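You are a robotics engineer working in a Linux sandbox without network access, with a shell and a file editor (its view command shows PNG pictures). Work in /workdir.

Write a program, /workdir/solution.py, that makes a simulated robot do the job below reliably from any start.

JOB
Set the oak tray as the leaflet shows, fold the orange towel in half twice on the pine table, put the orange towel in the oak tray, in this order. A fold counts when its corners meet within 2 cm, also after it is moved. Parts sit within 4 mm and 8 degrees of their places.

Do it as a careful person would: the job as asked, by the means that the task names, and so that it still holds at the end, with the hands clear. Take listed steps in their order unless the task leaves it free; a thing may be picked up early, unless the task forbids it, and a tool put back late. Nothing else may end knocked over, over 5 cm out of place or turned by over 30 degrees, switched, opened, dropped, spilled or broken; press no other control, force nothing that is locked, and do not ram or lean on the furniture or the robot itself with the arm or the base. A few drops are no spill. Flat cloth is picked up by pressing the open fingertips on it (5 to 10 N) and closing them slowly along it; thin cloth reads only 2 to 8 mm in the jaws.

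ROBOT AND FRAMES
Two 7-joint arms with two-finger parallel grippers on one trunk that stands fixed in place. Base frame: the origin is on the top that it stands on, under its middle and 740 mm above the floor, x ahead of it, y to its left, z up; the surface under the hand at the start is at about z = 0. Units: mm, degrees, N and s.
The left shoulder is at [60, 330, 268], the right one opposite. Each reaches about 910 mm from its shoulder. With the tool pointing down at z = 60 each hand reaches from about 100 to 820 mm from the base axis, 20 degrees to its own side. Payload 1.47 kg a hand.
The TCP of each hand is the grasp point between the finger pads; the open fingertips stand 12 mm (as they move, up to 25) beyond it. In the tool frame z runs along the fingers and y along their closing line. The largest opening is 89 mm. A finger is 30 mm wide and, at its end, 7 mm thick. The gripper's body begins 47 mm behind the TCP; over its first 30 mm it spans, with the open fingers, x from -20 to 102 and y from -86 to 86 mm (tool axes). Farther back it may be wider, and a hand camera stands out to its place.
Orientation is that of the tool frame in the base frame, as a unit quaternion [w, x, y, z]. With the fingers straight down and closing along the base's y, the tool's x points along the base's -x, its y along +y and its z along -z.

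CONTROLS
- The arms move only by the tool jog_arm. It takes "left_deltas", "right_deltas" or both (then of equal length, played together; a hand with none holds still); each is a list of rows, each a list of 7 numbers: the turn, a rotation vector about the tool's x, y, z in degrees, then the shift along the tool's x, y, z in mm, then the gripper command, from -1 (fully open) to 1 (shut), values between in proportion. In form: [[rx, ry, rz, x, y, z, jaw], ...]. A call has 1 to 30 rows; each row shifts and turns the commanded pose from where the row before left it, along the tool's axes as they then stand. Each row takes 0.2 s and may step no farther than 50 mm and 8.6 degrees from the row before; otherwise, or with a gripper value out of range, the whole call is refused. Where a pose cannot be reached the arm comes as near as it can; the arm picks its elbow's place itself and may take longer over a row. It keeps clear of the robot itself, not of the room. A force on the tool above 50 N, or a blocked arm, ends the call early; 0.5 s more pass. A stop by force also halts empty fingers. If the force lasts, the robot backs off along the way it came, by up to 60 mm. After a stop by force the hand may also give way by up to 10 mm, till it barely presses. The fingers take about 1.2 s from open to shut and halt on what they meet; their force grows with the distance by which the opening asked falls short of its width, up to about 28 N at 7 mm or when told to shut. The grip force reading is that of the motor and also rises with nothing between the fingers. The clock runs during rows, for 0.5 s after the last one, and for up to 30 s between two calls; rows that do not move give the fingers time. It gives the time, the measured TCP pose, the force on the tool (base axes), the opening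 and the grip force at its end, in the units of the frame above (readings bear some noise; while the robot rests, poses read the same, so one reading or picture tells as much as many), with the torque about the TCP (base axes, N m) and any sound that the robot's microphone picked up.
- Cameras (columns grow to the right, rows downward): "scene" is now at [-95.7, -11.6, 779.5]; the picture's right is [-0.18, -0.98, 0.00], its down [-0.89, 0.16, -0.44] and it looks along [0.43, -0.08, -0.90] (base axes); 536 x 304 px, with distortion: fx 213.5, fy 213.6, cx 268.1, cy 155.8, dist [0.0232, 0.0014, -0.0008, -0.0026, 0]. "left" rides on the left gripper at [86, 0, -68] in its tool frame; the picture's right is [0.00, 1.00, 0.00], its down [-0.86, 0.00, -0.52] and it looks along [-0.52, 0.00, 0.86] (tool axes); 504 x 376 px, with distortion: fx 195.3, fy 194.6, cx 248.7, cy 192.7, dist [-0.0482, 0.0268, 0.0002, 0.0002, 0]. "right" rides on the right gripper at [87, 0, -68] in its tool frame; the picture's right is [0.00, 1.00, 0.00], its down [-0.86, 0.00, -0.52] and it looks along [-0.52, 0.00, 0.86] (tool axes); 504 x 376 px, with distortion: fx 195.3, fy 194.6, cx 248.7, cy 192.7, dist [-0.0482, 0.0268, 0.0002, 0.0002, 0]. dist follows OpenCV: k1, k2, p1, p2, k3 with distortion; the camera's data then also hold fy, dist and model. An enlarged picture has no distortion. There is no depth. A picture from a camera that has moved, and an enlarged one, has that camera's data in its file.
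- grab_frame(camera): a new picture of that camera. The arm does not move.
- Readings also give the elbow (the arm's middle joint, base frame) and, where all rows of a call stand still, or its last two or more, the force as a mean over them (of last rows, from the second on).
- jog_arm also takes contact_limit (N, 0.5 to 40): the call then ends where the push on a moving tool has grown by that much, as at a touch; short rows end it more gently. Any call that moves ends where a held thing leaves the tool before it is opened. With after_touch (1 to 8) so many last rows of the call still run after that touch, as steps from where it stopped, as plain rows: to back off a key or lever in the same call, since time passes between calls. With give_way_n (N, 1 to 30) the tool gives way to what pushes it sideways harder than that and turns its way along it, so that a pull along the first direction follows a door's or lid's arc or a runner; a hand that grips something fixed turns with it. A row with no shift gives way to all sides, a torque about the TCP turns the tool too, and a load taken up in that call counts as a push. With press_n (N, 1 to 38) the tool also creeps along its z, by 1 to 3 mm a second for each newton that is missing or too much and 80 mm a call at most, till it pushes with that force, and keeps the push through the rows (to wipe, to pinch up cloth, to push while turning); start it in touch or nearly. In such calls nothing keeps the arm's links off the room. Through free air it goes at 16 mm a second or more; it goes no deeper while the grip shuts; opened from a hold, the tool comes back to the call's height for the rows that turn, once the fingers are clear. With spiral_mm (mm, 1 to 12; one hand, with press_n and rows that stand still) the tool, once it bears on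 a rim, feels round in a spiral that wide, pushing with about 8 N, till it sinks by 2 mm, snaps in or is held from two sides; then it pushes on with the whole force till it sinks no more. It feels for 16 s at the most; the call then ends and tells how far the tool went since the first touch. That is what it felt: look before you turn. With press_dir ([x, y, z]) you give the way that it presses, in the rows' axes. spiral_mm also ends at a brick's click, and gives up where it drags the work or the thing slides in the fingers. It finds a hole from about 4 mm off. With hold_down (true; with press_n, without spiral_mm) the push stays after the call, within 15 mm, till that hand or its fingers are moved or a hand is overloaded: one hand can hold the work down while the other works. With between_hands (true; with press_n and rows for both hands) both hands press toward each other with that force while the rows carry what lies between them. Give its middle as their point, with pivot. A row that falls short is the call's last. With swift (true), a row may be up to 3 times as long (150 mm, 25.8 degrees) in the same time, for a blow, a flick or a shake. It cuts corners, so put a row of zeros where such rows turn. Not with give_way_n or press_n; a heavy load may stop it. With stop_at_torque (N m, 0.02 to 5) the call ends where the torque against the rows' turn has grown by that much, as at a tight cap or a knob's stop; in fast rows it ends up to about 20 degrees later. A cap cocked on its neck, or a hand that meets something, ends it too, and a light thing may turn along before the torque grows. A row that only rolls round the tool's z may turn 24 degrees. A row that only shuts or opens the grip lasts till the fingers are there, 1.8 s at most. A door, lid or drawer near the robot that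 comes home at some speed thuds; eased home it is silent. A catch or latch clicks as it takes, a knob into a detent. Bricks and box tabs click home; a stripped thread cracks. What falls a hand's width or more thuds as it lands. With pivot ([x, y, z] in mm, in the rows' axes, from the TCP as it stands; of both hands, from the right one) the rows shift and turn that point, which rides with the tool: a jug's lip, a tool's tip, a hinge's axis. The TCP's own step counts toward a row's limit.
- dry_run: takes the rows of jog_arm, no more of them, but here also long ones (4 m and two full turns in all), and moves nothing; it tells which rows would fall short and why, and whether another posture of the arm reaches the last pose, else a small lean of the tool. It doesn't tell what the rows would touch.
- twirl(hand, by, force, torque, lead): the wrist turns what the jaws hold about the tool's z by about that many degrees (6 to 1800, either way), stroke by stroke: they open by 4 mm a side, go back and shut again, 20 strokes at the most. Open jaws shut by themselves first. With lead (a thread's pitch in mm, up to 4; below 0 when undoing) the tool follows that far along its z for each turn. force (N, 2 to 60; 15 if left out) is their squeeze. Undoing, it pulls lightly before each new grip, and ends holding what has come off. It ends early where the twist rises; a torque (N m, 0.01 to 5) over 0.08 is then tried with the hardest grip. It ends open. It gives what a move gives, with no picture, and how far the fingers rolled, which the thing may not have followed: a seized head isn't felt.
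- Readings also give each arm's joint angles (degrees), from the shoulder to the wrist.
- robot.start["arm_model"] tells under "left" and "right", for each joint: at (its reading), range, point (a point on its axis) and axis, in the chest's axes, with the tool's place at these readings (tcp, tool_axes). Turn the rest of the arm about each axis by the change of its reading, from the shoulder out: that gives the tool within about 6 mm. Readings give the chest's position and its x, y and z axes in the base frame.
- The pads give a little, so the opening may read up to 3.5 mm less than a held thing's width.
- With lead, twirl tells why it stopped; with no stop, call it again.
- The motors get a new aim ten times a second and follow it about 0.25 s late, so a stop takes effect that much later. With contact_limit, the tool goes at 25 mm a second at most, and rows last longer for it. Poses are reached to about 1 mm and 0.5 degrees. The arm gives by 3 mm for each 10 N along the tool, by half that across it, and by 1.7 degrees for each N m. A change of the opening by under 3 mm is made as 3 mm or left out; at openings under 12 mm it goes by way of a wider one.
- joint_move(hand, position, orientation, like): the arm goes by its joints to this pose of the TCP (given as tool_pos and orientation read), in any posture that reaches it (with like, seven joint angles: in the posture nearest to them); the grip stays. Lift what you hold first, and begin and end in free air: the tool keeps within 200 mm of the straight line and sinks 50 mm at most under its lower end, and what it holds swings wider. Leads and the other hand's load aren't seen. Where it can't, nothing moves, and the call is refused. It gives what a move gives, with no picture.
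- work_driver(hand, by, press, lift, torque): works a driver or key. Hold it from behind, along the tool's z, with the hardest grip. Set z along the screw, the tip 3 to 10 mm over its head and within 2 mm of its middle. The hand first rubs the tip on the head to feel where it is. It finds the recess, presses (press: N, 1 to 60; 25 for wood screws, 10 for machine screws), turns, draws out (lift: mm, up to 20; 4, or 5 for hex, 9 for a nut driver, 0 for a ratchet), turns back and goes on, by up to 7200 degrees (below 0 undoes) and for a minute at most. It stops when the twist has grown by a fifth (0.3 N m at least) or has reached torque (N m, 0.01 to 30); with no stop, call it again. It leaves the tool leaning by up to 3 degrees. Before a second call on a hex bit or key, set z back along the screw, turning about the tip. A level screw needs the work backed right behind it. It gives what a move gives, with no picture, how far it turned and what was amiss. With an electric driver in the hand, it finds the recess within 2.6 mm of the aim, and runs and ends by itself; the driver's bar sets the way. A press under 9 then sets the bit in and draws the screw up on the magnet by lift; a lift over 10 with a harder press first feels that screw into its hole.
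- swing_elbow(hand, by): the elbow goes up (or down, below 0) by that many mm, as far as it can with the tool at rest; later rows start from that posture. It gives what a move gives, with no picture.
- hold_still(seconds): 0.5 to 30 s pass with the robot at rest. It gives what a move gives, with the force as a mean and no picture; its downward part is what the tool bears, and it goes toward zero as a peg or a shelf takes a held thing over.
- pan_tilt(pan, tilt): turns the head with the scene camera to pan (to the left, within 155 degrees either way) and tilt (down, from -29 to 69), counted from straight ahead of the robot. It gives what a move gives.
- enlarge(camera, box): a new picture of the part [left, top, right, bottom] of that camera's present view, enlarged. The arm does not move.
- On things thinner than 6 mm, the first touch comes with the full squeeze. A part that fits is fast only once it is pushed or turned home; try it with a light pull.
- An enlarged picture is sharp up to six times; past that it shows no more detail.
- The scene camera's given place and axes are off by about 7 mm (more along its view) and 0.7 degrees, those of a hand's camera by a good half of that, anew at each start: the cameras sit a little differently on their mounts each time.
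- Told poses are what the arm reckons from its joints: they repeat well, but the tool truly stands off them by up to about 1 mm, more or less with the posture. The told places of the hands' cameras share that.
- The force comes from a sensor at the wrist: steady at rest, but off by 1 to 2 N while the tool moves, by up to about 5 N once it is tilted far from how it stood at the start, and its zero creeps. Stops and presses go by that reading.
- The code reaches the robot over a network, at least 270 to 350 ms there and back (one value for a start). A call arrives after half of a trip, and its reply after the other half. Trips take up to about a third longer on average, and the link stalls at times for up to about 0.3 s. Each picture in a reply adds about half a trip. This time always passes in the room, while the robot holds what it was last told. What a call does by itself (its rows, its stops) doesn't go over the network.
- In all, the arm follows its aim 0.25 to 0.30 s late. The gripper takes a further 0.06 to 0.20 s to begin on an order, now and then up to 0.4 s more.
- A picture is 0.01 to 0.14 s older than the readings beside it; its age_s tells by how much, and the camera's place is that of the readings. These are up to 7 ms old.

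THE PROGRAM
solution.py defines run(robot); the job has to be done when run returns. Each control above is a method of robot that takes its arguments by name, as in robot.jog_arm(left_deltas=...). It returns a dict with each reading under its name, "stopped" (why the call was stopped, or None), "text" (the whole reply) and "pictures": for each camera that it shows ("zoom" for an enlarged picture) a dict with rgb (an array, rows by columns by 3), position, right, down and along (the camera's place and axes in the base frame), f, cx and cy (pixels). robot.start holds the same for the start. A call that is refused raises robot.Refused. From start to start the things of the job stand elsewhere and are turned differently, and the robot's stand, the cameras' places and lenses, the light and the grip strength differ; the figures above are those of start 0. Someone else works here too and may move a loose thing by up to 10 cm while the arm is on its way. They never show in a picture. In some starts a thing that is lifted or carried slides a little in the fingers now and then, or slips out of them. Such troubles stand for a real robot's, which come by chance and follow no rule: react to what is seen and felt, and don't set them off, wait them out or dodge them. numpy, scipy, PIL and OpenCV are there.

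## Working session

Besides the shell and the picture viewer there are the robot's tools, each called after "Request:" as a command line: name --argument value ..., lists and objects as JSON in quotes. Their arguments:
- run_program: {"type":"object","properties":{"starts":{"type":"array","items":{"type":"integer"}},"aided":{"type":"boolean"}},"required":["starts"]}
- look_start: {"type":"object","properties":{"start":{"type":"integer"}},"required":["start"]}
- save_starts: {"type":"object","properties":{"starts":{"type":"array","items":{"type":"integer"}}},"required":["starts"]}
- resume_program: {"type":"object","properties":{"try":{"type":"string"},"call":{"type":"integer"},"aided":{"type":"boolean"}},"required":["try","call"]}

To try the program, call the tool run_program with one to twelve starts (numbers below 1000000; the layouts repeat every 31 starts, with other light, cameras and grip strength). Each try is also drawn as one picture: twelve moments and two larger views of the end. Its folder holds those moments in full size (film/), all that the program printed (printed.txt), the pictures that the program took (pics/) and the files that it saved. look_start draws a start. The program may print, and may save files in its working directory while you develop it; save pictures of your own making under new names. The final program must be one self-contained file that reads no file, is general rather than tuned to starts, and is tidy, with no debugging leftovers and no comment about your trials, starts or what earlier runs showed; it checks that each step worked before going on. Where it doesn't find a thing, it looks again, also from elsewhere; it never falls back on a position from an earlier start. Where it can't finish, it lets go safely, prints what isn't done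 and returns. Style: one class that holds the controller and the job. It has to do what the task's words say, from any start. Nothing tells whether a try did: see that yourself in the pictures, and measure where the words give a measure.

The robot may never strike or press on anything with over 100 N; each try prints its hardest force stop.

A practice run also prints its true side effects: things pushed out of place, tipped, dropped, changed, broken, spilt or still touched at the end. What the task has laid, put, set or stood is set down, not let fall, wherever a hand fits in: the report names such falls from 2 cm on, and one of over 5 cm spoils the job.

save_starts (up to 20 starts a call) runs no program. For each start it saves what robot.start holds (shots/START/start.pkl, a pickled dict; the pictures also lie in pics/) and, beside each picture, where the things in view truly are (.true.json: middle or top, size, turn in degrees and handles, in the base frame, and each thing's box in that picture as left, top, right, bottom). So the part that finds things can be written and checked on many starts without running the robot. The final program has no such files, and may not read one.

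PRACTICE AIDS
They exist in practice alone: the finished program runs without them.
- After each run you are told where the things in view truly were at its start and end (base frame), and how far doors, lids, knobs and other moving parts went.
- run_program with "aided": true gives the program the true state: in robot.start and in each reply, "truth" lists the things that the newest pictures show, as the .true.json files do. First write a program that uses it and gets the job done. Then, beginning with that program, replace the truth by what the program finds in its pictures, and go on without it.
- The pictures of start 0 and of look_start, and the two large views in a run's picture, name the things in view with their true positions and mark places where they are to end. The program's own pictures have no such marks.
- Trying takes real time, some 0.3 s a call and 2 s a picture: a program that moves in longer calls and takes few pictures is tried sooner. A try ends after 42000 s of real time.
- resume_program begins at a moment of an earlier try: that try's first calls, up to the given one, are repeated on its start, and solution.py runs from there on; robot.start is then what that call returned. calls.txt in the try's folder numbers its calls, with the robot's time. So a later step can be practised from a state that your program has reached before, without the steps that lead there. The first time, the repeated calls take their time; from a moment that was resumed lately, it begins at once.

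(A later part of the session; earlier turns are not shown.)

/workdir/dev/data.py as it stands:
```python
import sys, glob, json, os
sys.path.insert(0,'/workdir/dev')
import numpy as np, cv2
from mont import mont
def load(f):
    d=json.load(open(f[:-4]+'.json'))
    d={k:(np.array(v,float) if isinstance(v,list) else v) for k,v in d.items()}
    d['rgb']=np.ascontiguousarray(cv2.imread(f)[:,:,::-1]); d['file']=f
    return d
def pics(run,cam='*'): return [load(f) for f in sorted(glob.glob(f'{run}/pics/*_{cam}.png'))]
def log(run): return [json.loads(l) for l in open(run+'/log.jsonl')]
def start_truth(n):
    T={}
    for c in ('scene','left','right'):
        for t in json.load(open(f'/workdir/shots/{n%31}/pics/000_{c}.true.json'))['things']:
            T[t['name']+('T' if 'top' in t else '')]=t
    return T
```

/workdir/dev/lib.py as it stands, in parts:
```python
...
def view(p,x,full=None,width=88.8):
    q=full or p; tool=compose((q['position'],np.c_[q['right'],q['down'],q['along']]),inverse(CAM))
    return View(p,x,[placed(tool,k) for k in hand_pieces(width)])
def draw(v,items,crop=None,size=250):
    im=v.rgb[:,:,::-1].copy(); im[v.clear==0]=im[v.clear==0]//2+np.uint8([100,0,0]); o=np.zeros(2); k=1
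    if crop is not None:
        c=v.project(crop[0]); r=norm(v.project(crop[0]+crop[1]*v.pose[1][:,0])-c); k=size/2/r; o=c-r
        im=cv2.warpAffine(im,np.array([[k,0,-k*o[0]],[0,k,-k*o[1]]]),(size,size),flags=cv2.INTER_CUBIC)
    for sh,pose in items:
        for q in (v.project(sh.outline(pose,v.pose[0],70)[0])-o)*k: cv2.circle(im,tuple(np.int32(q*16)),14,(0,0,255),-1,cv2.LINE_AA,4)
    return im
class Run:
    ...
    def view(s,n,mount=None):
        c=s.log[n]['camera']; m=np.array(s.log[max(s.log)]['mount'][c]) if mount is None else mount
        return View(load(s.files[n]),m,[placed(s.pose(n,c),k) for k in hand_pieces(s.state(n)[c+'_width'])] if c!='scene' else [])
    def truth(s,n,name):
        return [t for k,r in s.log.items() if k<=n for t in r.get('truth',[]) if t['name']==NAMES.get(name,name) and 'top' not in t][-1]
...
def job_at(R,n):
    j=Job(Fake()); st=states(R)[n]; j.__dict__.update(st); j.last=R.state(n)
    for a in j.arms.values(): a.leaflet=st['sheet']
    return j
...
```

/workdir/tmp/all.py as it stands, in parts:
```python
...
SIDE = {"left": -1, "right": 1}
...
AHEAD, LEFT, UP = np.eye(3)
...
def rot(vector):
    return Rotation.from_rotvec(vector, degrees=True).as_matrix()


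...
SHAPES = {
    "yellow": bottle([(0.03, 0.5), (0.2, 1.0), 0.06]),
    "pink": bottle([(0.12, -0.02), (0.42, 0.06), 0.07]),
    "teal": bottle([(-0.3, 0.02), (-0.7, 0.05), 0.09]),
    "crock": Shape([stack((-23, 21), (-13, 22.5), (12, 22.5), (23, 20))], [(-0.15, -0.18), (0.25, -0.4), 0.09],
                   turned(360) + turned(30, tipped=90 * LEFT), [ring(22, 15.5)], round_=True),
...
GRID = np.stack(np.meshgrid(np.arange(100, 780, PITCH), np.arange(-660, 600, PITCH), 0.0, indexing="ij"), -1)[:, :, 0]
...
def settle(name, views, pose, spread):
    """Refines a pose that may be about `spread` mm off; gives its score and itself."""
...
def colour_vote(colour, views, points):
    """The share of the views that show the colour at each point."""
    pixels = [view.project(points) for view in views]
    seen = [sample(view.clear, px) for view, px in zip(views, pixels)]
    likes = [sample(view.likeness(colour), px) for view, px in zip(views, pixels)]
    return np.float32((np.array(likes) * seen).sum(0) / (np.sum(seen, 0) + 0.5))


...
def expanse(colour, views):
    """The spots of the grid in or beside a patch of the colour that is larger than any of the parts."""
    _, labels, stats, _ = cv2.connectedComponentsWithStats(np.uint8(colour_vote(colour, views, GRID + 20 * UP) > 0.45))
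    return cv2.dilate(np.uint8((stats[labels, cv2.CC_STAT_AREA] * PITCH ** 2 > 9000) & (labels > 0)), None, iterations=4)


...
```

Request:
run_program --starts '[627,632,623,637,630,638,639,640,641,642,643,644]' --aided true

```text
start 627: the program ran to its end; ended at 954 s after 463 calls; force stops 0; side effects: none; picture: runs/095_start627/film.png
truly, at the start (base frame, mm): oak tray middle [557.0, -189.0, 12.0], turned 88.0 degrees; teal miniature middle [424.0, 105.0, 14.0], turned -90.0 degrees; pink miniature middle [349.0, 209.0, 14.0], turned -180.0 degrees; yellow miniature middle [413.0, 9.0, 36.0], turned -60.0 degrees; stoneware crock middle [347.0, -5.0, 31.0], turned -175.0 degrees; wide cork middle [323.0, -113.0, 19.0], turned -175.0 degrees; china dish middle [345.0, -237.0, 20.0], turned 90.0 degrees; olive soap tablet middle [345.0, -164.0, 19.0], turned 90.0 degrees; orange towel middle [577.0, 176.0, 22.0], its own corners [[585.0, 240.0, 3.0], [461.0, 153.0, 9.0], [644.0, 117.0, 3.0], [594.0, 254.0, 46.0]], 29% lying open; pine table top [340.0, -10.0, 0.0], turned -90.0 degrees; oak tray top [556.0, -227.0, 6.0], turned 88.0 degrees; toiletries board middle [345.0, -50.0, 4.0], turned 90.0 degrees; oak tray leaflet middle [184.0, -50.0, 133.0], turned 89.0 degrees; yellow t-shirt middle [606.0, -442.0, 31.0], its own corners (two of the hem, then the upper outer ends) [[574.0, -453.0, 9.0], [600.0, -460.0, 1.0], [664.0, -528.0, 1.0], [579.0, -342.0, 2.0]], the middle of its top edge [649.0, -425.0, 2.0], 22% lying open
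truly, at the end (base frame, mm): oak tray middle [557.0, -189.0, 12.0], turned 88.0 degrees; teal miniature middle [532.0, -98.0, 42.0], turned 80.0 degrees; pink miniature middle [493.0, -98.0, 42.0], turned 32.0 degrees; yellow miniature middle [454.0, -95.0, 42.0], turned -62.0 degrees; stoneware crock middle [581.0, -99.0, 29.0], turned -177.0 degrees; wide cork middle [582.0, -98.0, 55.0], turned -177.0 degrees; china dish middle [653.0, -101.0, 18.0], turned 88.0 degrees; olive soap tablet middle [654.0, -101.0, 31.0], turned 89.0 degrees; orange towel middle [550.0, -223.0, 17.0], its own corners [[451.0, -281.0, 14.0], [446.0, -282.0, 20.0], [461.0, -279.0, 30.0], [455.0, -281.0, 9.0]], 27% lying open; pine table top [340.0, -10.0, 0.0], turned -90.0 degrees; oak tray top [556.0, -227.0, 6.0], turned 88.0 degrees; yellow t-shirt middle [606.0, -442.0, 31.0], its own corners (two of the hem, then the upper outer ends) [[574.0, -453.0, 9.0], [600.0, -460.0, 1.0], [664.0, -528.0, 1.0], [579.0, -342.0, 2.0]], the middle of its top edge [649.0, -425.0, 2.0], 22% lying open
Setback: the cork has moved

start 632: the program ran to its end; ended at 1406 s after 640 calls; force stops 0; side effects: none; picture: runs/095_start632/film.png
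truly, at the start (base frame, mm): oak tray middle [573.0, -149.0, 12.0], turned 89.0 degrees; teal miniature middle [437.0, 41.0, 14.0], turned 88.0 degrees; pink miniature middle [372.0, 213.0, 14.0], turned -1.0 degrees; yellow miniature middle [345.0, 35.0, 44.0], turned 90.0 degrees; stoneware crock middle [345.0, -30.0, 31.0], turned 90.0 degrees; wide cork middle [418.0, 107.0, 11.0], turned -75.0 degrees; china dish middle [311.0, -276.0, 19.0], turned -45.0 degrees; olive soap tablet middle [312.0, -110.0, 19.0], turned -143.0 degrees; orange towel middle [633.0, 265.0, 23.0], its own corners [[617.0, 337.0, 3.0], [528.0, 230.0, 15.0], [718.0, 216.0, 3.0], [637.0, 337.0, 79.0]], 29% lying open; pine table top [340.0, -10.0, 0.0], turned -90.0 degrees; oak tray top [572.0, -187.0, 6.0], turned 89.0 degrees; oak tray leaflet middle [168.0, 2.0, 133.0], turned 90.0 degrees; toiletries board middle [345.0, -50.0, 4.0], turned 90.0 degrees
truly, at the end (base frame, mm): oak tray middle [574.0, -147.0, 12.0], turned 89.0 degrees; teal miniature middle [547.0, -56.0, 42.0], turned -93.0 degrees; pink miniature middle [508.0, -56.0, 42.0], turned -49.0 degrees; yellow miniature middle [468.0, -55.0, 42.0], turned 89.0 degrees; stoneware crock middle [596.0, -57.0, 29.0], turned 90.0 degrees; wide cork middle [597.0, -56.0, 54.0], turned -76.0 degrees; china dish middle [668.0, -58.0, 18.0], turned 89.0 degrees; olive soap tablet middle [668.0, -57.0, 31.0], turned 90.0 degrees; orange towel middle [571.0, -182.0, 18.0], its own corners [[476.0, -241.0, 9.0], [483.0, -244.0, 28.0], [463.0, -242.0, 22.0], [476.0, -244.0, 14.0]], 26% lying open; pine table top [340.0, -10.0, 0.0], turned -90.0 degrees; oak tray top [574.0, -185.0, 6.0], turned 89.0 degrees; yellow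 t-shirt middle [606.0, -442.0, 31.0], its own corners (two of the hem, then the upper outer ends) [[574.0, -453.0, 9.0], [600.0, -460.0, 1.0], [664.0, -528.0, 1.0], [579.0, -342.0, 2.0]], the middle of its top edge [649.0, -425.0, 2.0], 22% lying open
Setback: stopped in row 11 (right hand): the held thing left the tool; the commanded pose is now the measured one
Setback: the towel's next corner does not lie on top
Setback: the hands do not hold the ends of a long edge
Setback: the towel's next corner does not lie on top

start 623: the program ran to its end; ended at 941 s after 428 calls; force stops 0; side effects: none; picture: runs/095_start623/film.png
truly, at the start (base frame, mm): oak tray middle [600.0, -250.0, 12.0], turned 178.0 degrees; teal miniature middle [421.0, -13.0, 14.0], turned 93.0 degrees; pink miniature middle [358.0, 105.0, 14.0], turned 180.0 degrees; yellow miniature middle [406.0, -213.0, 36.0], turned -175.0 degrees; stoneware crock middle [409.0, -133.0, 23.0], turned -157.0 degrees; wide cork middle [332.0, -201.0, 19.0], turned 90.0 degrees; china dish middle [297.0, -367.0, 20.0], turned 155.0 degrees; olive soap tablet middle [314.0, -276.0, 19.0], turned 174.0 degrees; orange towel middle [543.0, 156.0, 21.0], its own corners [[518.0, 218.0, 3.0], [449.0, 92.0, 15.0], [634.0, 127.0, 3.0], [510.0, 214.0, 58.0]], 30% lying open; pine table top [340.0, -110.0, 0.0], turned -90.0 degrees; oak tray top [638.0, -251.0, 6.0], turned 178.0 degrees; oak tray leaflet middle [172.0, -55.0, 133.0], turned 90.0 degrees; toiletries board middle [332.0, -151.0, 4.0], turned 90.0 degrees
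truly, at the end (base frame, mm): oak tray middle [600.0, -250.0, 12.0], turned 178.0 degrees; teal miniature middle [509.0, -277.0, 42.0], turned 150.0 degrees; pink miniature middle [507.0, -316.0, 42.0], turned 13.0 degrees; yellow miniature middle [507.0, -353.0, 42.0], turned -177.0 degrees; stoneware crock middle [512.0, -226.0, 29.0], turned -129.0 degrees; wide cork middle [512.0, -226.0, 55.0], turned 118.0 degrees; china dish middle [513.0, -154.0, 18.0], turned 179.0 degrees; olive soap tablet middle [513.0, -153.0, 31.0], turned 178.0 degrees; orange towel middle [638.0, -252.0, 18.0], its own corners [[693.0, -350.0, 14.0], [695.0, -360.0, 19.0], [694.0, -344.0, 29.0], [692.0, -348.0, 9.0]], 27% lying open; pine table top [340.0, -110.0, 0.0], turned -90.0 degrees; oak tray top [638.0, -251.0, 6.0], turned 178.0 degrees; yellow t-shirt middle [606.0, -542.0, 31.0], its own corners (two of the hem, then the upper outer ends) [[574.0, -553.0, 9.0], [600.0, -560.0, 1.0], [664.0, -628.0, 1.0], [579.0, -442.0, 2.0]], the middle of its top edge [649.0, -525.0, 2.0], 22% lying open; toiletries board middle [332.0, -151.0, 4.0], turned 90.0 degrees

start 637: the program ran to its end; ended at 799 s after 403 calls; force stops 0; side effects: none; picture: runs/095_start637/film.png
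truly, at the start (base frame, mm): oak tray middle [571.0, -120.0, 12.0], turned 91.0 degrees; teal miniature middle [373.0, -89.0, 44.0], turned 93.0 degrees; pink miniature middle [332.0, 136.0, 44.0], turned -81.0 degrees; yellow miniature middle [345.0, 35.0, 44.0], turned 90.0 degrees; stoneware crock middle [423.0, 75.0, 23.0], turned 108.0 degrees; wide cork middle [376.0, -28.0, 19.0], turned 44.0 degrees; china dish middle [325.0, -254.0, 20.0], turned 151.0 degrees; olive soap tablet middle [306.0, -113.0, 19.0], turned 155.0 degrees; orange towel middle [521.0, 260.0, 22.0], its own corners [[507.0, 331.0, 3.0], [417.0, 223.0, 15.0], [610.0, 212.0, 3.0], [504.0, 330.0, 74.0]], 30% lying open; pine table top [340.0, -10.0, 0.0], turned -90.0 degrees; oak tray top [571.0, -158.0, 6.0], turned 91.0 degrees; yellow t-shirt middle [606.0, -441.0, 31.0], its own corners (two of the hem, then the upper outer ends) [[574.0, -453.0, 9.0], [600.0, -460.0, 1.0], [664.0, -528.0, 1.0], [579.0, -342.0, 2.0]], the middle of its top edge [650.0, -425.0, 2.0], 22% lying open; oak tray leaflet middle [163.0, 31.0, 133.0], turned 89.0 degrees; toiletries board middle [345.0, -50.0, 4.0], turned 90.0 degrees
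truly, at the end (base frame, mm): oak tray middle [571.0, -119.0, 12.0], turned 91.0 degrees; teal miniature middle [539.0, -29.0, 42.0], turned 94.0 degrees; pink miniature middle [502.0, -31.0, 42.0], turned -80.0 degrees; yellow miniature middle [461.0, -31.0, 42.0], turned 92.0 degrees; stoneware crock middle [589.0, -28.0, 29.0], turned 110.0 degrees; wide cork middle [590.0, -28.0, 55.0], turned 44.0 degrees; china dish middle [661.0, -26.0, 18.0], turned -89.0 degrees; olive soap tablet middle [306.0, -113.0, 19.0], turned 155.0 degrees; orange towel middle [521.0, 260.0, 22.0], its own corners [[507.0, 331.0, 3.0], [417.0, 223.0, 15.0], [610.0, 212.0, 3.0], [504.0, 330.0, 74.0]], 30% lying open; pine table top [340.0, -10.0, 0.0], turned -90.0 degrees; oak tray top [571.0, -157.0, 6.0], turned 91.0 degrees; yellow t-shirt middle [599.0, -429.0, 25.0], its own corners (two of the hem, then the upper outer ends) [[565.0, -458.0, 2.0], [599.0, -459.0, 1.0], [664.0, -528.0, 1.0], [559.0, -292.0, 4.0]], the middle of its top edge [661.0, -394.0, 2.0], 27% lying open; toiletries board middle [345.0, -50.0, 4.0], turned 90.0 degrees
Setback: the left arm has no room for that
Setback: the jaws did not get the soap
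Setback: the jaws did not get the soap
Setback: the jaws did not get the soap
Setback: the soap has moved
Setback: the soap has moved
Setback: the soap has moved
Setback: the soap has moved
Setback: the soap has moved
Setback: the soap has moved
Setback: the soap has moved
Setback: the soap has moved

start 630: the program ran to its end; ended at 400 s after 206 calls; force stops 0; side effects: none; picture: runs/095_start630/film.png
truly, at the start (base frame, mm): oak tray middle [554.0, -209.0, 12.0], turned 89.0 degrees; teal miniature middle [358.0, 33.0, 44.0], turned -80.0 degrees; pink miniature middle [362.0, 107.0, 44.0], turned -152.0 degrees; yellow miniature middle [418.0, 17.0, 36.0], turned -8.0 degrees; stoneware crock middle [345.0, -80.0, 31.0], turned 90.0 degrees; wide cork middle [345.0, -150.0, 19.0], turned 90.0 degrees; china dish middle [292.0, -320.0, 18.0], turned 17.0 degrees; olive soap tablet middle [345.0, -214.0, 19.0], turned 90.0 degrees; orange towel middle [535.0, 227.0, 22.0], its own corners [[527.0, 300.0, 3.0], [427.0, 202.0, 15.0], [622.0, 170.0, 3.0], [539.0, 298.0, 72.0]], 29% lying open; pine table top [340.0, -60.0, 0.0], turned -90.0 degrees; oak tray top [553.0, -247.0, 6.0], turned 89.0 degrees; toiletries board middle [345.0, -100.0, 4.0], turned 90.0 degrees; oak tray leaflet middle [171.0, -7.0, 133.0], turned 90.0 degrees
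truly, at the end (base frame, mm): oak tray middle [554.0, -209.0, 12.0], turned 89.0 degrees; teal miniature middle [528.0, -118.0, 42.0], turned -80.0 degrees; pink miniature middle [489.0, -116.0, 42.0], turned -154.0 degrees; yellow miniature middle [449.0, -115.0, 42.0], turned -9.0 degrees; stoneware crock middle [577.0, -118.0, 29.0], turned 87.0 degrees; wide cork middle [578.0, -118.0, 54.0], turned 88.0 degrees; china dish middle [292.0, -320.0, 18.0], turned 17.0 degrees; olive soap tablet middle [345.0, -214.0, 19.0], turned 90.0 degrees; orange towel middle [535.0, 227.0, 22.0], its own corners [[527.0, 300.0, 3.0], [427.0, 202.0, 15.0], [622.0, 170.0, 3.0], [539.0, 298.0, 72.0]], 29% lying open; pine table top [340.0, -60.0, 0.0], turned -90.0 degrees; oak tray top [554.0, -247.0, 6.0], turned 89.0 degrees; toiletries board middle [345.0, -100.0, 4.0], turned 90.0 degrees; oak tray leaflet middle [171.0, -7.0, 133.0], turned 90.0 degrees; yellow t-shirt middle [606.0, -492.0, 31.0], its own corners (two of the hem, then the upper outer ends) [[574.0, -503.0, 9.0], [600.0, -510.0, 1.0], [664.0, -578.0, 1.0], [579.0, -392.0, 2.0]], the middle of its top edge [649.0, -475.0, 2.0], 22% lying open

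start 638: the program ran to its end; ended at 1195 s after 576 calls; force stops 0; side effects: none; picture: runs/095_start638/film.png
truly, at the start (base frame, mm): oak tray middle [556.0, -136.0, 12.0], turned 94.0 degrees; teal miniature middle [422.0, 43.0, 36.0], turned -6.0 degrees; pink miniature middle [347.0, 153.0, 44.0], turned -83.0 degrees; yellow miniature middle [348.0, 73.0, 44.0], turned -26.0 degrees; stoneware crock middle [339.0, -27.0, 31.0], turned 92.0 degrees; wide cork middle [342.0, -97.0, 19.0], turned 92.0 degrees; china dish middle [329.0, -250.0, 20.0], turned -177.0 degrees; olive soap tablet middle [344.0, -161.0, 19.0], turned 92.0 degrees; orange towel middle [623.0, 314.0, 18.0], its own corners [[589.0, 371.0, 3.0], [532.0, 237.0, 15.0], [717.0, 290.0, 3.0], [672.0, 392.0, 4.0]], 32% lying open; pine table top [340.0, -10.0, 0.0], turned -90.0 degrees; oak tray top [558.0, -174.0, 6.0], turned 94.0 degrees; oak tray leaflet middle [166.0, -14.0, 133.0], turned 89.0 degrees; toiletries board middle [340.0, -47.0, 4.0], turned 92.0 degrees
truly, at the end (base frame, mm): oak tray middle [556.0, -136.0, 12.0], turned 94.0 degrees; teal miniature middle [521.0, -49.0, 42.0], turned -2.0 degrees; pink miniature middle [483.0, -51.0, 42.0], turned -49.0 degrees; yellow miniature middle [443.0, -54.0, 42.0], turned -23.0 degrees; stoneware crock middle [570.0, -44.0, 29.0], turned 96.0 degrees; wide cork middle [571.0, -44.0, 55.0], turned 96.0 degrees; china dish middle [642.0, -40.0, 18.0], turned -86.0 degrees; olive soap tablet middle [642.0, -40.0, 31.0], turned 94.0 degrees; orange towel middle [560.0, -171.0, 18.0], its own corners [[456.0, -234.0, 17.0], [472.0, -243.0, 16.0], [472.0, -242.0, 10.0], [473.0, -239.0,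 26.0]], 26% lying open; pine table top [340.0, -10.0, 0.0], turned -90.0 degrees; oak tray top [559.0, -174.0, 6.0], turned 94.0 degrees; yellow t-shirt middle [606.0, -442.0, 31.0], its own corners (two of the hem, then the upper outer ends) [[574.0, -453.0, 9.0], [600.0, -460.0, 1.0], [664.0, -528.0, 1.0], [579.0, -342.0, 2.0]], the middle of its top edge [649.0, -425.0, 2.0], 22% lying open
Setback: the towel's next corner does not lie on top
Setback: the towel's next corner does not lie on top
Setback: the hands do not hold opposite corners
Setback: the towel's next corner does not lie on top

start 639: the program ran to its end; ended at 907 s after 424 calls; force stops 0; side effects: none; picture: runs/095_start639/film.png
truly, at the start (base frame, mm): oak tray middle [577.0, -134.0, 12.0], turned 91.0 degrees; teal miniature middle [345.0, 91.0, 44.0], turned 90.0 degrees; pink miniature middle [341.0, 215.0, 14.0], turned 0.0 degrees; yellow miniature middle [334.0, 14.0, 44.0], turned 7.0 degrees; stoneware crock middle [409.0, 62.0, 27.0], turned -56.0 degrees; wide cork middle [356.0, -57.0, 19.0], turned 180.0 degrees; china dish middle [330.0, -257.0, 20.0], turned -45.0 degrees; olive soap tablet middle [369.0, -162.0, 19.0], turned 63.0 degrees; orange towel middle [612.0, 189.0, 21.0], its own corners [[627.0, 255.0, 3.0], [500.0, 185.0, 15.0], [678.0, 117.0, 3.0], [625.0, 259.0, 59.0]], 29% lying open; pine table top [340.0, -10.0, 0.0], turned -90.0 degrees; oak tray top [578.0, -172.0, 6.0], turned 91.0 degrees; toiletries board middle [345.0, -50.0, 4.0], turned 90.0 degrees; oak tray leaflet middle [178.0, 40.0, 133.0], turned 87.0 degrees
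truly, at the end (base frame, mm): oak tray middle [577.0, -134.0, 12.0], turned 91.0 degrees; teal miniature middle [546.0, -44.0, 42.0], turned 61.0 degrees; pink miniature middle [508.0, -45.0, 42.0], turned 22.0 degrees; yellow miniature middle [469.0, -46.0, 42.0], turned 8.0 degrees; stoneware crock middle [597.0, -42.0, 29.0], turned -84.0 degrees; wide cork middle [597.0, -42.0, 55.0], turned -179.0 degrees; china dish middle [668.0, -42.0, 18.0], turned -89.0 degrees; olive soap tablet middle [667.0, -42.0, 31.0], turned 91.0 degrees; orange towel middle [575.0, -169.0, 17.0], its own corners [[476.0, -229.0, 14.0], [471.0, -223.0, 19.0], [484.0, -221.0, 29.0], [477.0, -230.0, 9.0]], 26% lying open; pine table top [340.0, -10.0, 0.0], turned -90.0 degrees; oak tray top [578.0, -172.0, 6.0], turned 91.0 degrees; yellow t-shirt middle [606.0, -442.0, 31.0], its own corners (two of the hem, then the upper outer ends) [[574.0, -453.0, 9.0], [600.0, -460.0, 1.0], [664.0, -528.0, 1.0], [579.0, -342.0, 2.0]], the middle of its top edge [649.0, -425.0, 2.0], 22% lying open
Setback: the right arm has no room for that
Setback: the right arm has no room for that
Setback: the right arm has no room for that
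Setback: the right arm has no room for that

start 640: the program ran to its end; ended at 1028 s after 491 calls; force stops 0; side effects: none; picture: runs/095_start640/film.png
truly, at the start (base frame, mm): oak tray middle [570.0, -185.0, 12.0], turned 86.0 degrees; teal miniature middle [354.0, 74.0, 44.0], turned 29.0 degrees; pink miniature middle [349.0, 167.0, 44.0], turned -28.0 degrees; yellow miniature middle [415.0, 87.0, 36.0], turned -83.0 degrees; stoneware crock middle [338.0, -32.0, 31.0], turned 91.0 degrees; wide cork middle [340.0, -102.0, 19.0], turned 91.0 degrees; china dish middle [298.0, -246.0, 20.0], turned 98.0 degrees; olive soap tablet middle [362.0, -168.0, 19.0], turned -12.0 degrees; orange towel middle [570.0, 265.0, 22.0], its own corners [[562.0, 339.0, 3.0], [465.0, 237.0, 15.0], [657.0, 211.0, 3.0], [564.0, 329.0, 78.0]], 29% lying open; pine table top [340.0, -10.0, 0.0], turned -90.0 degrees; oak tray top [567.0, -223.0, 6.0], turned 86.0 degrees; toiletries board middle [339.0, -52.0, 4.0], turned 91.0 degrees; oak tray leaflet middle [174.0, 16.0, 133.0], turned 90.0 degrees
truly, at the end (base frame, mm): oak tray middle [570.0, -185.0, 12.0], turned 86.0 degrees; teal miniature middle [549.0, -93.0, 42.0], turned 25.0 degrees; pink miniature middle [510.0, -89.0, 42.0], turned -31.0 degrees; yellow miniature middle [470.0, -87.0, 42.0], turned -88.0 degrees; stoneware crock middle [597.0, -96.0, 29.0], turned 87.0 degrees; wide cork middle [598.0, -95.0, 55.0], turned 87.0 degrees; china dish middle [668.0, -101.0, 18.0], turned 86.0 degrees; olive soap tablet middle [668.0, -101.0, 31.0], turned -94.0 degrees; orange towel middle [562.0, -218.0, 18.0], its own corners [[450.0, -267.0, 19.0], [464.0, -275.0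, 15.0], [464.0, -275.0, 9.0], [471.0, -274.0, 27.0]], 27% lying open; pine table top [340.0, -10.0, 0.0], turned -90.0 degrees; oak tray top [568.0, -223.0, 6.0], turned 86.0 degrees; yellow t-shirt middle [606.0, -442.0, 31.0], its own corners (two of the hem, then the upper outer ends) [[574.0, -453.0, 9.0], [600.0, -460.0, 1.0], [664.0, -528.0, 1.0], [579.0, -342.0, 2.0]], the middle of its top edge [649.0, -425.0, 2.0], 22% lying open
Setback: stopped in row 7 (right hand): the held thing left the tool; the commanded pose is now the measured one
Setback: stopped in row 6 (right hand): the held thing left the tool; the commanded pose is now the measured one
Setback: the towel's next corner does not lie on top

start 641: the program ran to its end; ended at 803 s after 379 calls; force stops 0; side effects: none; picture: runs/095_start641/film.png
truly, at the start (base frame, mm): oak tray middle [560.0, -164.0, 12.0], turned 87.0 degrees; teal miniature middle [407.0, 77.0, 36.0], turned 95.0 degrees; pink miniature middle [372.0, 136.0, 44.0], turned 101.0 degrees; yellow miniature middle [345.0, 30.0, 44.0], turned 92.0 degrees; stoneware crock middle [347.0, -35.0, 31.0], turned 92.0 degrees; wide cork middle [350.0, -105.0, 19.0], turned 92.0 degrees; china dish middle [359.0, -255.0, 20.0], turned 180.0 degrees; olive soap tablet middle [352.0, -169.0, 19.0], turned 92.0 degrees; orange towel middle [577.0, 153.0, 22.0], its own corners [[605.0, 225.0, 5.0], [467.0, 172.0, 12.0], [633.0, 74.0, 3.0], [585.0, 216.0, 59.0]], 27% lying open; pine table top [340.0, -10.0, 0.0], turned -90.0 degrees; oak tray top [558.0, -202.0, 6.0], turned 87.0 degrees; toiletries board middle [348.0, -55.0, 4.0], turned 92.0 degrees; oak tray leaflet middle [179.0, -20.0, 133.0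], turned 89.0 degrees; yellow t-shirt middle [606.0, -442.0, 31.0], its own corners (two of the hem, then the upper outer ends) [[574.0, -453.0, 9.0], [600.0, -460.0, 1.0], [664.0, -528.0, 1.0], [579.0, -342.0, 2.0]], the middle of its top edge [649.0, -425.0, 2.0], 22% lying open
truly, at the end (base frame, mm): oak tray middle [560.0, -164.0, 12.0], turned 87.0 degrees; teal miniature middle [537.0, -72.0, 42.0], turned 93.0 degrees; pink miniature middle [498.0, -71.0, 42.0], turned 39.0 degrees; yellow miniature middle [458.0, -68.0, 42.0], turned 89.0 degrees; stoneware crock middle [585.0, -76.0, 29.0], turned 89.0 degrees; wide cork middle [585.0, -75.0, 54.0], turned 89.0 degrees; china dish middle [658.0, -79.0, 18.0], turned -93.0 degrees; olive soap tablet middle [658.0, -79.0, 31.0], turned 87.0 degrees; orange towel middle [548.0, -200.0, 17.0], its own corners [[451.0, -259.0, 14.0], [445.0, -259.0, 19.0], [460.0, -257.0, 30.0], [453.0, -259.0, 9.0]], 26% lying open; pine table top [340.0, -10.0, 0.0], turned -90.0 degrees; oak tray top [558.0, -202.0, 6.0], turned 87.0 degrees; yellow t-shirt middle [606.0, -442.0, 31.0], its own corners (two of the hem, then the upper outer ends) [[574.0, -453.0, 9.0], [600.0, -460.0, 1.0], [664.0, -528.0, 1.0], [579.0, -342.0, 2.0]], the middle of its top edge [649.0, -425.0, 2.0], 22% lying open

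start 642: the program ran to its end; ended at 826 s after 411 calls; force stops 0; side effects: none; picture: runs/095_start642/film.png
truly, at the start (base frame, mm): oak tray middle [562.0, -158.0, 12.0], turned -91.0 degrees; teal miniature middle [345.0, 42.0, 44.0], turned 66.0 degrees; pink miniature middle [345.0, 147.0, 44.0], turned 90.0 degrees; yellow miniature middle [435.0, 61.0, 14.0], turned -90.0 degrees; stoneware crock middle [355.0, -36.0, 31.0], turned -160.0 degrees; wide cork middle [345.0, -100.0, 19.0], turned 90.0 degrees; china dish middle [328.0, -251.0, 20.0], turned 123.0 degrees; olive soap tablet middle [345.0, -164.0, 19.0], turned 90.0 degrees; orange towel middle [621.0, 236.0, 21.0], its own corners [[634.0, 300.0, 3.0], [510.0, 225.0, 12.0], [694.0, 163.0, 3.0], [642.0, 301.0, 65.0]], 29% lying open; pine table top [340.0, -10.0, 0.0], turned -90.0 degrees; oak tray top [563.0, -120.0, 6.0], turned -91.0 degrees; yellow t-shirt middle [606.0, -441.0, 31.0], its own corners (two of the hem, then the upper outer ends) [[574.0, -453.0, 9.0], [600.0, -460.0, 1.0], [664.0, -528.0, 1.0], [579.0, -342.0, 2.0]], the middle of its top edge [650.0, -425.0, 2.0], 22% lying open; oak tray leaflet middle [175.0, 23.0, 133.0], turned 93.0 degrees; toiletries board middle [345.0, -50.0, 4.0], turned 90.0 degrees
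truly, at the end (base frame, mm): oak tray middle [562.0, -158.0, 12.0], turned -91.0 degrees; teal miniature middle [590.0, -248.0, 42.0], turned 65.0 degrees; pink miniature middle [629.0, -249.0, 42.0], turned 29.0 degrees; yellow miniature middle [668.0, -249.0, 42.0], turned -154.0 degrees; stoneware crock middle [541.0, -247.0, 29.0], turned -161.0 degrees; wide cork middle [542.0, -247.0, 55.0], turned 89.0 degrees; china dish middle [469.0, -246.0, 18.0], turned 88.0 degrees; olive soap tablet middle [468.0, -245.0, 31.0], turned 89.0 degrees; orange towel middle [556.0, -119.0, 18.0], its own corners [[454.0, -174.0, 14.0], [452.0, -177.0, 20.0], [465.0, -173.0, 30.0], [456.0, -175.0, 9.0]], 27% lying open; pine table top [340.0, -10.0, 0.0], turned -90.0 degrees; oak tray top [563.0, -120.0, 6.0], turned -91.0 degrees; yellow t-shirt middle [606.0, -441.0, 31.0], its own corners (two of the hem, then the upper outer ends) [[574.0, -453.0, 9.0], [600.0, -460.0, 1.0], [664.0, -528.0, 1.0], [579.0, -342.0, 2.0]], the middle of its top edge [650.0, -425.0, 2.0], 22% lying open

start 643: the program ran to its end; ended at 940 s after 465 calls; force stops 0; side effects: none; picture: runs/095_start643/film.png
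truly, at the start (base frame, mm): oak tray middle [565.0, -260.0, 12.0], turned -83.0 degrees; teal miniature middle [345.0, -9.0, 44.0], turned 90.0 degrees; pink miniature middle [379.0, 106.0, 14.0], turned 0.0 degrees; yellow miniature middle [416.0, -1.0, 36.0], turned -17.0 degrees; stoneware crock middle [340.0, -79.0, 31.0], turned -19.0 degrees; wide cork middle [367.0, -153.0, 19.0], turned -141.0 degrees; china dish middle [345.0, -337.0, 20.0], turned 90.0 degrees; olive soap tablet middle [345.0, -264.0, 19.0], turned 90.0 degrees; orange towel middle [560.0, 182.0, 22.0], its own corners [[553.0, 257.0, 3.0], [450.0, 162.0, 11.0], [655.0, 112.0, 3.0], [543.0, 253.0, 63.0]], 29% lying open; pine table top [340.0, -110.0, 0.0], turned -90.0 degrees; oak tray top [561.0, -222.0, 6.0], turned -83.0 degrees; toiletries board middle [345.0, -150.0, 4.0], turned 90.0 degrees; oak tray leaflet middle [177.0, -3.0, 133.0], turned 89.0 degrees
truly, at the end (base frame, mm): oak tray middle [565.0, -260.0, 12.0], turned -83.0 degrees; teal miniature middle [604.0, -345.0, 42.0], turned 68.0 degrees; pink miniature middle [643.0, -342.0, 42.0], turned 131.0 degrees; yellow miniature middle [682.0, -336.0, 42.0], turned -11.0 degrees; stoneware crock middle [557.0, -351.0, 29.0], turned -11.0 degrees; wide cork middle [558.0, -351.0, 55.0], turned -138.0 degrees; china dish middle [484.0, -360.0, 18.0], turned 97.0 degrees; olive soap tablet middle [485.0, -360.0, 31.0], turned 97.0 degrees; orange towel middle [559.0, -219.0, 17.0], its own corners [[463.0, -289.0, 14.0], [459.0, -282.0, 19.0], [472.0, -274.0, 30.0], [468.0, -287.0, 9.0]], 26% lying open; pine table top [340.0, -110.0, 0.0], turned -90.0 degrees; oak tray top [561.0, -222.0, 6.0], turned -83.0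 degrees; yellow t-shirt middle [606.0, -542.0, 31.0], its own corners (two of the hem, then the upper outer ends) [[574.0, -553.0, 9.0], [600.0, -560.0, 1.0], [664.0, -628.0, 1.0], [579.0, -442.0, 2.0]], the middle of its top edge [649.0, -525.0, 2.0], 22% lying open; toiletries board middle [345.0, -150.0, 4.0], turned 90.0 degrees
Setback: the fingers met something on the way to the pink
Setback: the cork has moved

start 644: the program ran to its end; ended at 817 s after 376 calls; force stops 0; side effects: none; picture: runs/095_start644/film.png
truly, at the start (base frame, mm): oak tray middle [575.0, -161.0, 12.0], turned 88.0 degrees; teal miniature middle [335.0, -17.0, 44.0], turned 163.0 degrees; pink miniature middle [345.0, 147.0, 44.0], turned 90.0 degrees; yellow miniature middle [345.0, 35.0, 44.0], turned 90.0 degrees; stoneware crock middle [352.0, -79.0, 31.0], turned -5.0 degrees; wide cork middle [419.0, 33.0, 11.0], turned 67.0 degrees; china dish middle [305.0, -274.0, 19.0], turned -170.0 degrees; olive soap tablet middle [332.0, -176.0, 19.0], turned -169.0 degrees; orange towel middle [619.0, 246.0, 22.0], its own corners [[590.0, 312.0, 3.0], [528.0, 181.0, 15.0], [713.0, 225.0, 3.0], [590.0, 304.0, 69.0]], 29% lying open; pine table top [340.0, -10.0, 0.0], turned -90.0 degrees; oak tray top [574.0, -199.0, 6.0], turned 88.0 degrees; toiletries board middle [345.0, -50.0, 4.0], turned 90.0 degrees; oak tray leaflet middle [167.0, 13.0, 133.0], turned 90.0 degrees; yellow t-shirt middle [606.0, -442.0, 31.0], its own corners (two of the hem, then the upper outer ends) [[574.0, -453.0, 9.0], [600.0, -460.0, 1.0], [664.0, -528.0, 1.0], [579.0, -342.0, 2.0]], the middle of its top edge [649.0, -425.0, 2.0], 22% lying open
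truly, at the end (base frame, mm): oak tray middle [575.0, -161.0, 12.0], turned 88.0 degrees; teal miniature middle [550.0, -69.0, 42.0], turned 161.0 degrees; pink miniature middle [511.0, -68.0, 42.0], turned 28.0 degrees; yellow miniature middle [473.0, -66.0, 42.0], turned 88.0 degrees; stoneware crock middle [599.0, -71.0, 29.0], turned -7.0 degrees; wide cork middle [600.0, -70.0, 55.0], turned 65.0 degrees; china dish middle [671.0, -74.0, 18.0], turned -92.0 degrees; olive soap tablet middle [671.0, -74.0, 31.0], turned 88.0 degrees; orange towel middle [569.0, -197.0, 17.0], its own corners [[469.0, -255.0, 14.0], [464.0, -257.0, 19.0], [481.0, -256.0, 29.0], [473.0, -253.0, 9.0]], 27% lying open; pine table top [340.0, -10.0, 0.0], turned -90.0 degrees; oak tray top [574.0, -199.0, 6.0], turned 88.0 degrees; yellow t-shirt middle [606.0, -442.0, 31.0], its own corners (two of the hem, then the upper outer ends) [[574.0, -453.0, 9.0], [600.0, -460.0, 1.0], [664.0, -528.0, 1.0], [579.0, -342.0, 2.0]], the middle of its top edge [649.0, -425.0, 2.0], 22% lying open
```

```bash
cd /workdir; for d in runs/095_*; do echo "${d#*start} $(grep 'RESULT\|CRASH' $d/say.txt | grep -v undone | sed 's/#[0-9]* [0-9]*min RESULT//; s/\.0\b//g; s/\.00//g; s/over \[[^]]*\]//; s/3D [0-9.]*//' | tr '\n' ';' | cut -c1-330)"; done; cat tmp/q4a.txt tmp/q4b.txt; tail -8 runs/095_start630/say.txt; grep "soap\|vote" runs/095_start637/say.txt | head -12 | cut -c1-130; grep -B3 -A1 "SETBACK" runs/095_start639/say.txt | cut -c1-130 | head -12
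```

```text
623  fold1 [2,] [5,1]  [-1,-1,-4,-3]; fold2 17 [[3,0],[2,8],[4,-9]]  [,-6.1]; gripped 13 [[4,-4],[7,-1],[7,-12]]  9.6; end 16 [[1,-2],[2,4],[3,-12]]  [206,138] 270;
627  fold1 [2,-3] [8,-1]  [1,-2,-2,-3]; fold2 17 [[1,-2],[-4,7],[0,-10]]  [,-6]; gripped 12 [[2,-5],[-1,-2],[1,-12]]  9.1; end 15 [[-4,0],[6,2],[-9,-1]]  [199,137] 256;
630 #206 CRASH (name);
632  fold1 [5,2] [1,2]  [-,2,-,2]; fold2 21 [[4,1],[5,10],[5,-11]]  [,-9.6]; gripped 17 [[8,-4],[10,0],[8,-15]]  9.2; end 20 [[0,-3],[7,-3],[-13,-1]]  [207,138] 263;
637 
638  fold1 [1,2] [-1,1]  [1,3,,1]; fold2 19 [[1,1],[-3,3],[-8,-16]]  [,-14.2]; gripped 16 [[6,-1],[5,-2],[-2,-15]]  8.8; end 18 [[0,-1],[1,3],[-16,8]]  [205,141] 263;
639  fold1 [3,-1] [7,]  [-,-1,-,-]; fold2 16 [[3,-1],[-8,6],[-1,-9]]  [,-7.6]; gripped 11 [[4,-3],[-5,-2],[-2,-11]]  9.1; end 13 [[-1,1],[7,9],[-6,7]]  [198,132] 252;
640  fold1 [3,3] [,1]  [-2,1,-3,-2]; fold2 20 [[2,2],[1,9],[-7,-10]]  [,-6]; gripped 17 [[5,0],[10,2],[0,-12]]  9.2; end 22 [[0,0],[7,1],[-14,8]]  [205,139] 263;
641  fold1 [7,-1] [6,]  [-,-1,-,-]; fold2 17 [[6,-1],[5,9],[7,-8]]  [,-5.6]; gripped 15 [[9,-4],[11,0],[11,-11]]  9.5; end 15 [[-2,0],[7,2],[-8,0]]  [198,134] 253;
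642  fold1 [2,] [6,-1]  [,,1,]; fold2 12 [[2,0],[-3,6],[1,-6]]  [,-5.6]; gripped 10 [[2,-3],[4,-1],[5,-9]]  9.5; end 13 [[-2,1],[9,2],[-4,-2]]  [196,130] 243;
643  fold1 [4,-1] [7,-2]  [-,-1,-,-2]; fold2 15 [[4,0],[-10,7],[-1,-6]]  [,-7.1]; gripped 13 [[13,-3],[2,-1],[7,-8]]  8.7; end 17 [[-5,-2],[4,13],[-9,5]]  [198,133] 253;
644  fold1 [3,] [7,1]  [-1,-1,-2,-1]; fold2 17 [[2,-1],[1,10],[5,-7]]  [,-5.3]; gripped 12 [[7,-3],[8,1],[9,-9]]  9.7; end 17 [[-4,-2],[8,-3],[-9,-4]]  [200,138] 259;
dish 0.0 220 r0 r18* l0* l0* . . . . . l35* l18*
dish 0.0 260 r0 r0 r0 r0 . . . . . l0* l0*
dish 0.0 300 r0 r0 r0 r0 r0 r0 r0 r0 l0* l0* l0*
dish 0.0 340 r0 r0 r0 r0 r0 r0 r0 r0 l0* l0* l0*
dish 90.0 220 r0 r18* l0* r35* . . . . . l35* l18*
dish 90.0 260 r0 r0 r0 r0 . . . . . l0* l0*
dish 90.0 300 r0 r0 r0 r0 r0 r0 r0 r0 l0* l0* l0*
dish 90.0 340 r0 r0 r0 r0 r0 r0 r0 r0 l0* l0* l0*
  File "solution.py", line 1734, in w
    if not _S['depth']: after(r,*a)
                        ~~~~~^^^^^^
  File "solution.py", line 1746, in <lambda>
    _wrap(Job,'choose',lambda r,s,n,*a:say('choose',n,r[0],compose(s.where[n],r[1]),r[2],compose(r[3],r[1])))
                                                      ~^^^
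TypeError: 'NoneType' object is not subscriptable

#29 search soap .29 ([530,-383,10.7] y42 t0) err [224,-270,-8.3] -23.2 0
#35 vote .17 [424,76,24.0]
#41 vote .18 [424,76,24.0]
#47 vote .19 [424,76,24.0]
#86 vote .15 [424,76,24.0]
#111 vote .19 [424,76,24.0]
#142 vote .19 [424,76,24.0]
#217 vote .14 [530,-383,10.7]
#245 search soap .45 ([531,-438,43] y-26 t98) err [224,-325,23.9] -1.3 0
#251 search soap .39 ([532,-437,59] y-108 t90) err [226,-324,40] 7.3 0
#251 seated soap False ([409,-138,27.3] y-19 t90)
#251 choose soap right ([513,-431,68] y163 t125) 56 ([466,94,31] y135 t145)
#249 refine tray .57 ([579,-136,-.13] y92 t0) err [2.3,-1.5] .57 0
#251 touch r [668.5, -42.0, 44.8] [-.40,-.60,.10]
#253 TIGHT right -19.1 ([675,-55,150] y-62 t180)
#253 SETBACK the right arm has no room for that
#253 TIGHT right -19.1 ([675,-55,150] y-62 t180)
#253 SETBACK the right arm has no room for that
#255 TIGHT right .50 ([669,-26.6,150] y88 t180)
--
#279 refine dish .67 [.82,-.39,.00] .00 err [.40,.20,.80] .07 0
#281 touch r [667.8, -41.1, 59.4] [-.10,-.40,.30]
#283 TIGHT right -16.8 ([675,-55,150] y-62 t180)
#283 SETBACK the right arm has no room for that
```

```bash
cd /workdir && sed -i "s/lambda r,s,n,\*a:say('choose'/lambda r,s,n,*a:r and say('choose'/" dev/trace.py && cat > tmp/q5.py <<'P'
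exec(open("dev/lib.py").read())
R=Run('095_start637'); j=job_at(R,35)
V={h:[R.view(k) for k in R.files if k<=29 and R.log[k]['camera']==h] for h in SIDE}
for h in V: del V[h][1]
vs=V['right'][2:]+V['left'][3:5]
ims=[]
for n in ('soap','yellow'):
    v=colour_vote(SHAPES[n].colour,vs,GRID+20*UP); e=expanse(SHAPES[n].colour,vs)
    ims.append(np.uint8(np.dstack([e*200,v*255,v*255]))[::-1,::-1])
t=R.truth(29,'soap'); p=(np.array(t['centre']),rot(UP*t['yaw'])); print(settle('soap',vs,p,4))
a=np.hstack(ims); b=np.hstack([draw(v,[],(p[0],60),126) for v in vs[1:6]])
c=np.hstack([cv2.resize(cv2.imread(f),(315,250)) for f in sorted(glob.glob(R.d+'/o2[45]*search_soap.jpg'))[:2]])
cv2.imwrite('tmp/v.png',np.vstack([a,b,c]))
P
python3 tmp/q5.py; grep -h "^#2[0-9] search soap\|^#3[0-3] search soap" runs/0{88,94,95}*/say.txt | awk '{printf "%s ", $4}'
```

```text
.46 .56 .51 .46 .64 .68 .68 .63 .60 .59 .64 .49 .34 .60 .61 .65 .60 .55 .57 .58 .55 .65 .41 .29 .34 .67 .54 .58 .29 .62 .72 .63 .65 .62 .55 .59 Traceback (most recent call last):
  File "/workdir/tmp/q5.py", line 3, in <module>
    V={h:[R.view(k) for k in R.files if k<=29 and R.log[k]['camera']==h] for h in SIDE}
          ~~~~~~^^^
  File "<string>", line 31, in view
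  File "<string>", line 26, in state
IndexError: list index out of range
```

View /workdir/tmp/v.png

```text
The path /workdir/tmp/v.png does not exist. Please provide a valid path.
```

```bash
cd /workdir && sed -i 's/if k<=29 and/if 3<k<=29 and/; /del V/d' tmp/q5.py && python3 tmp/q5.py
```

```text
(np.float64(0.2748875003161393), (array([ 306.4, -113.2,   19.7]), array([[-0.9, -0.4,  0. ],
       [ 0.4, -0.9,  0. ],
       [ 0. ,  0. ,  1. ]])))
```

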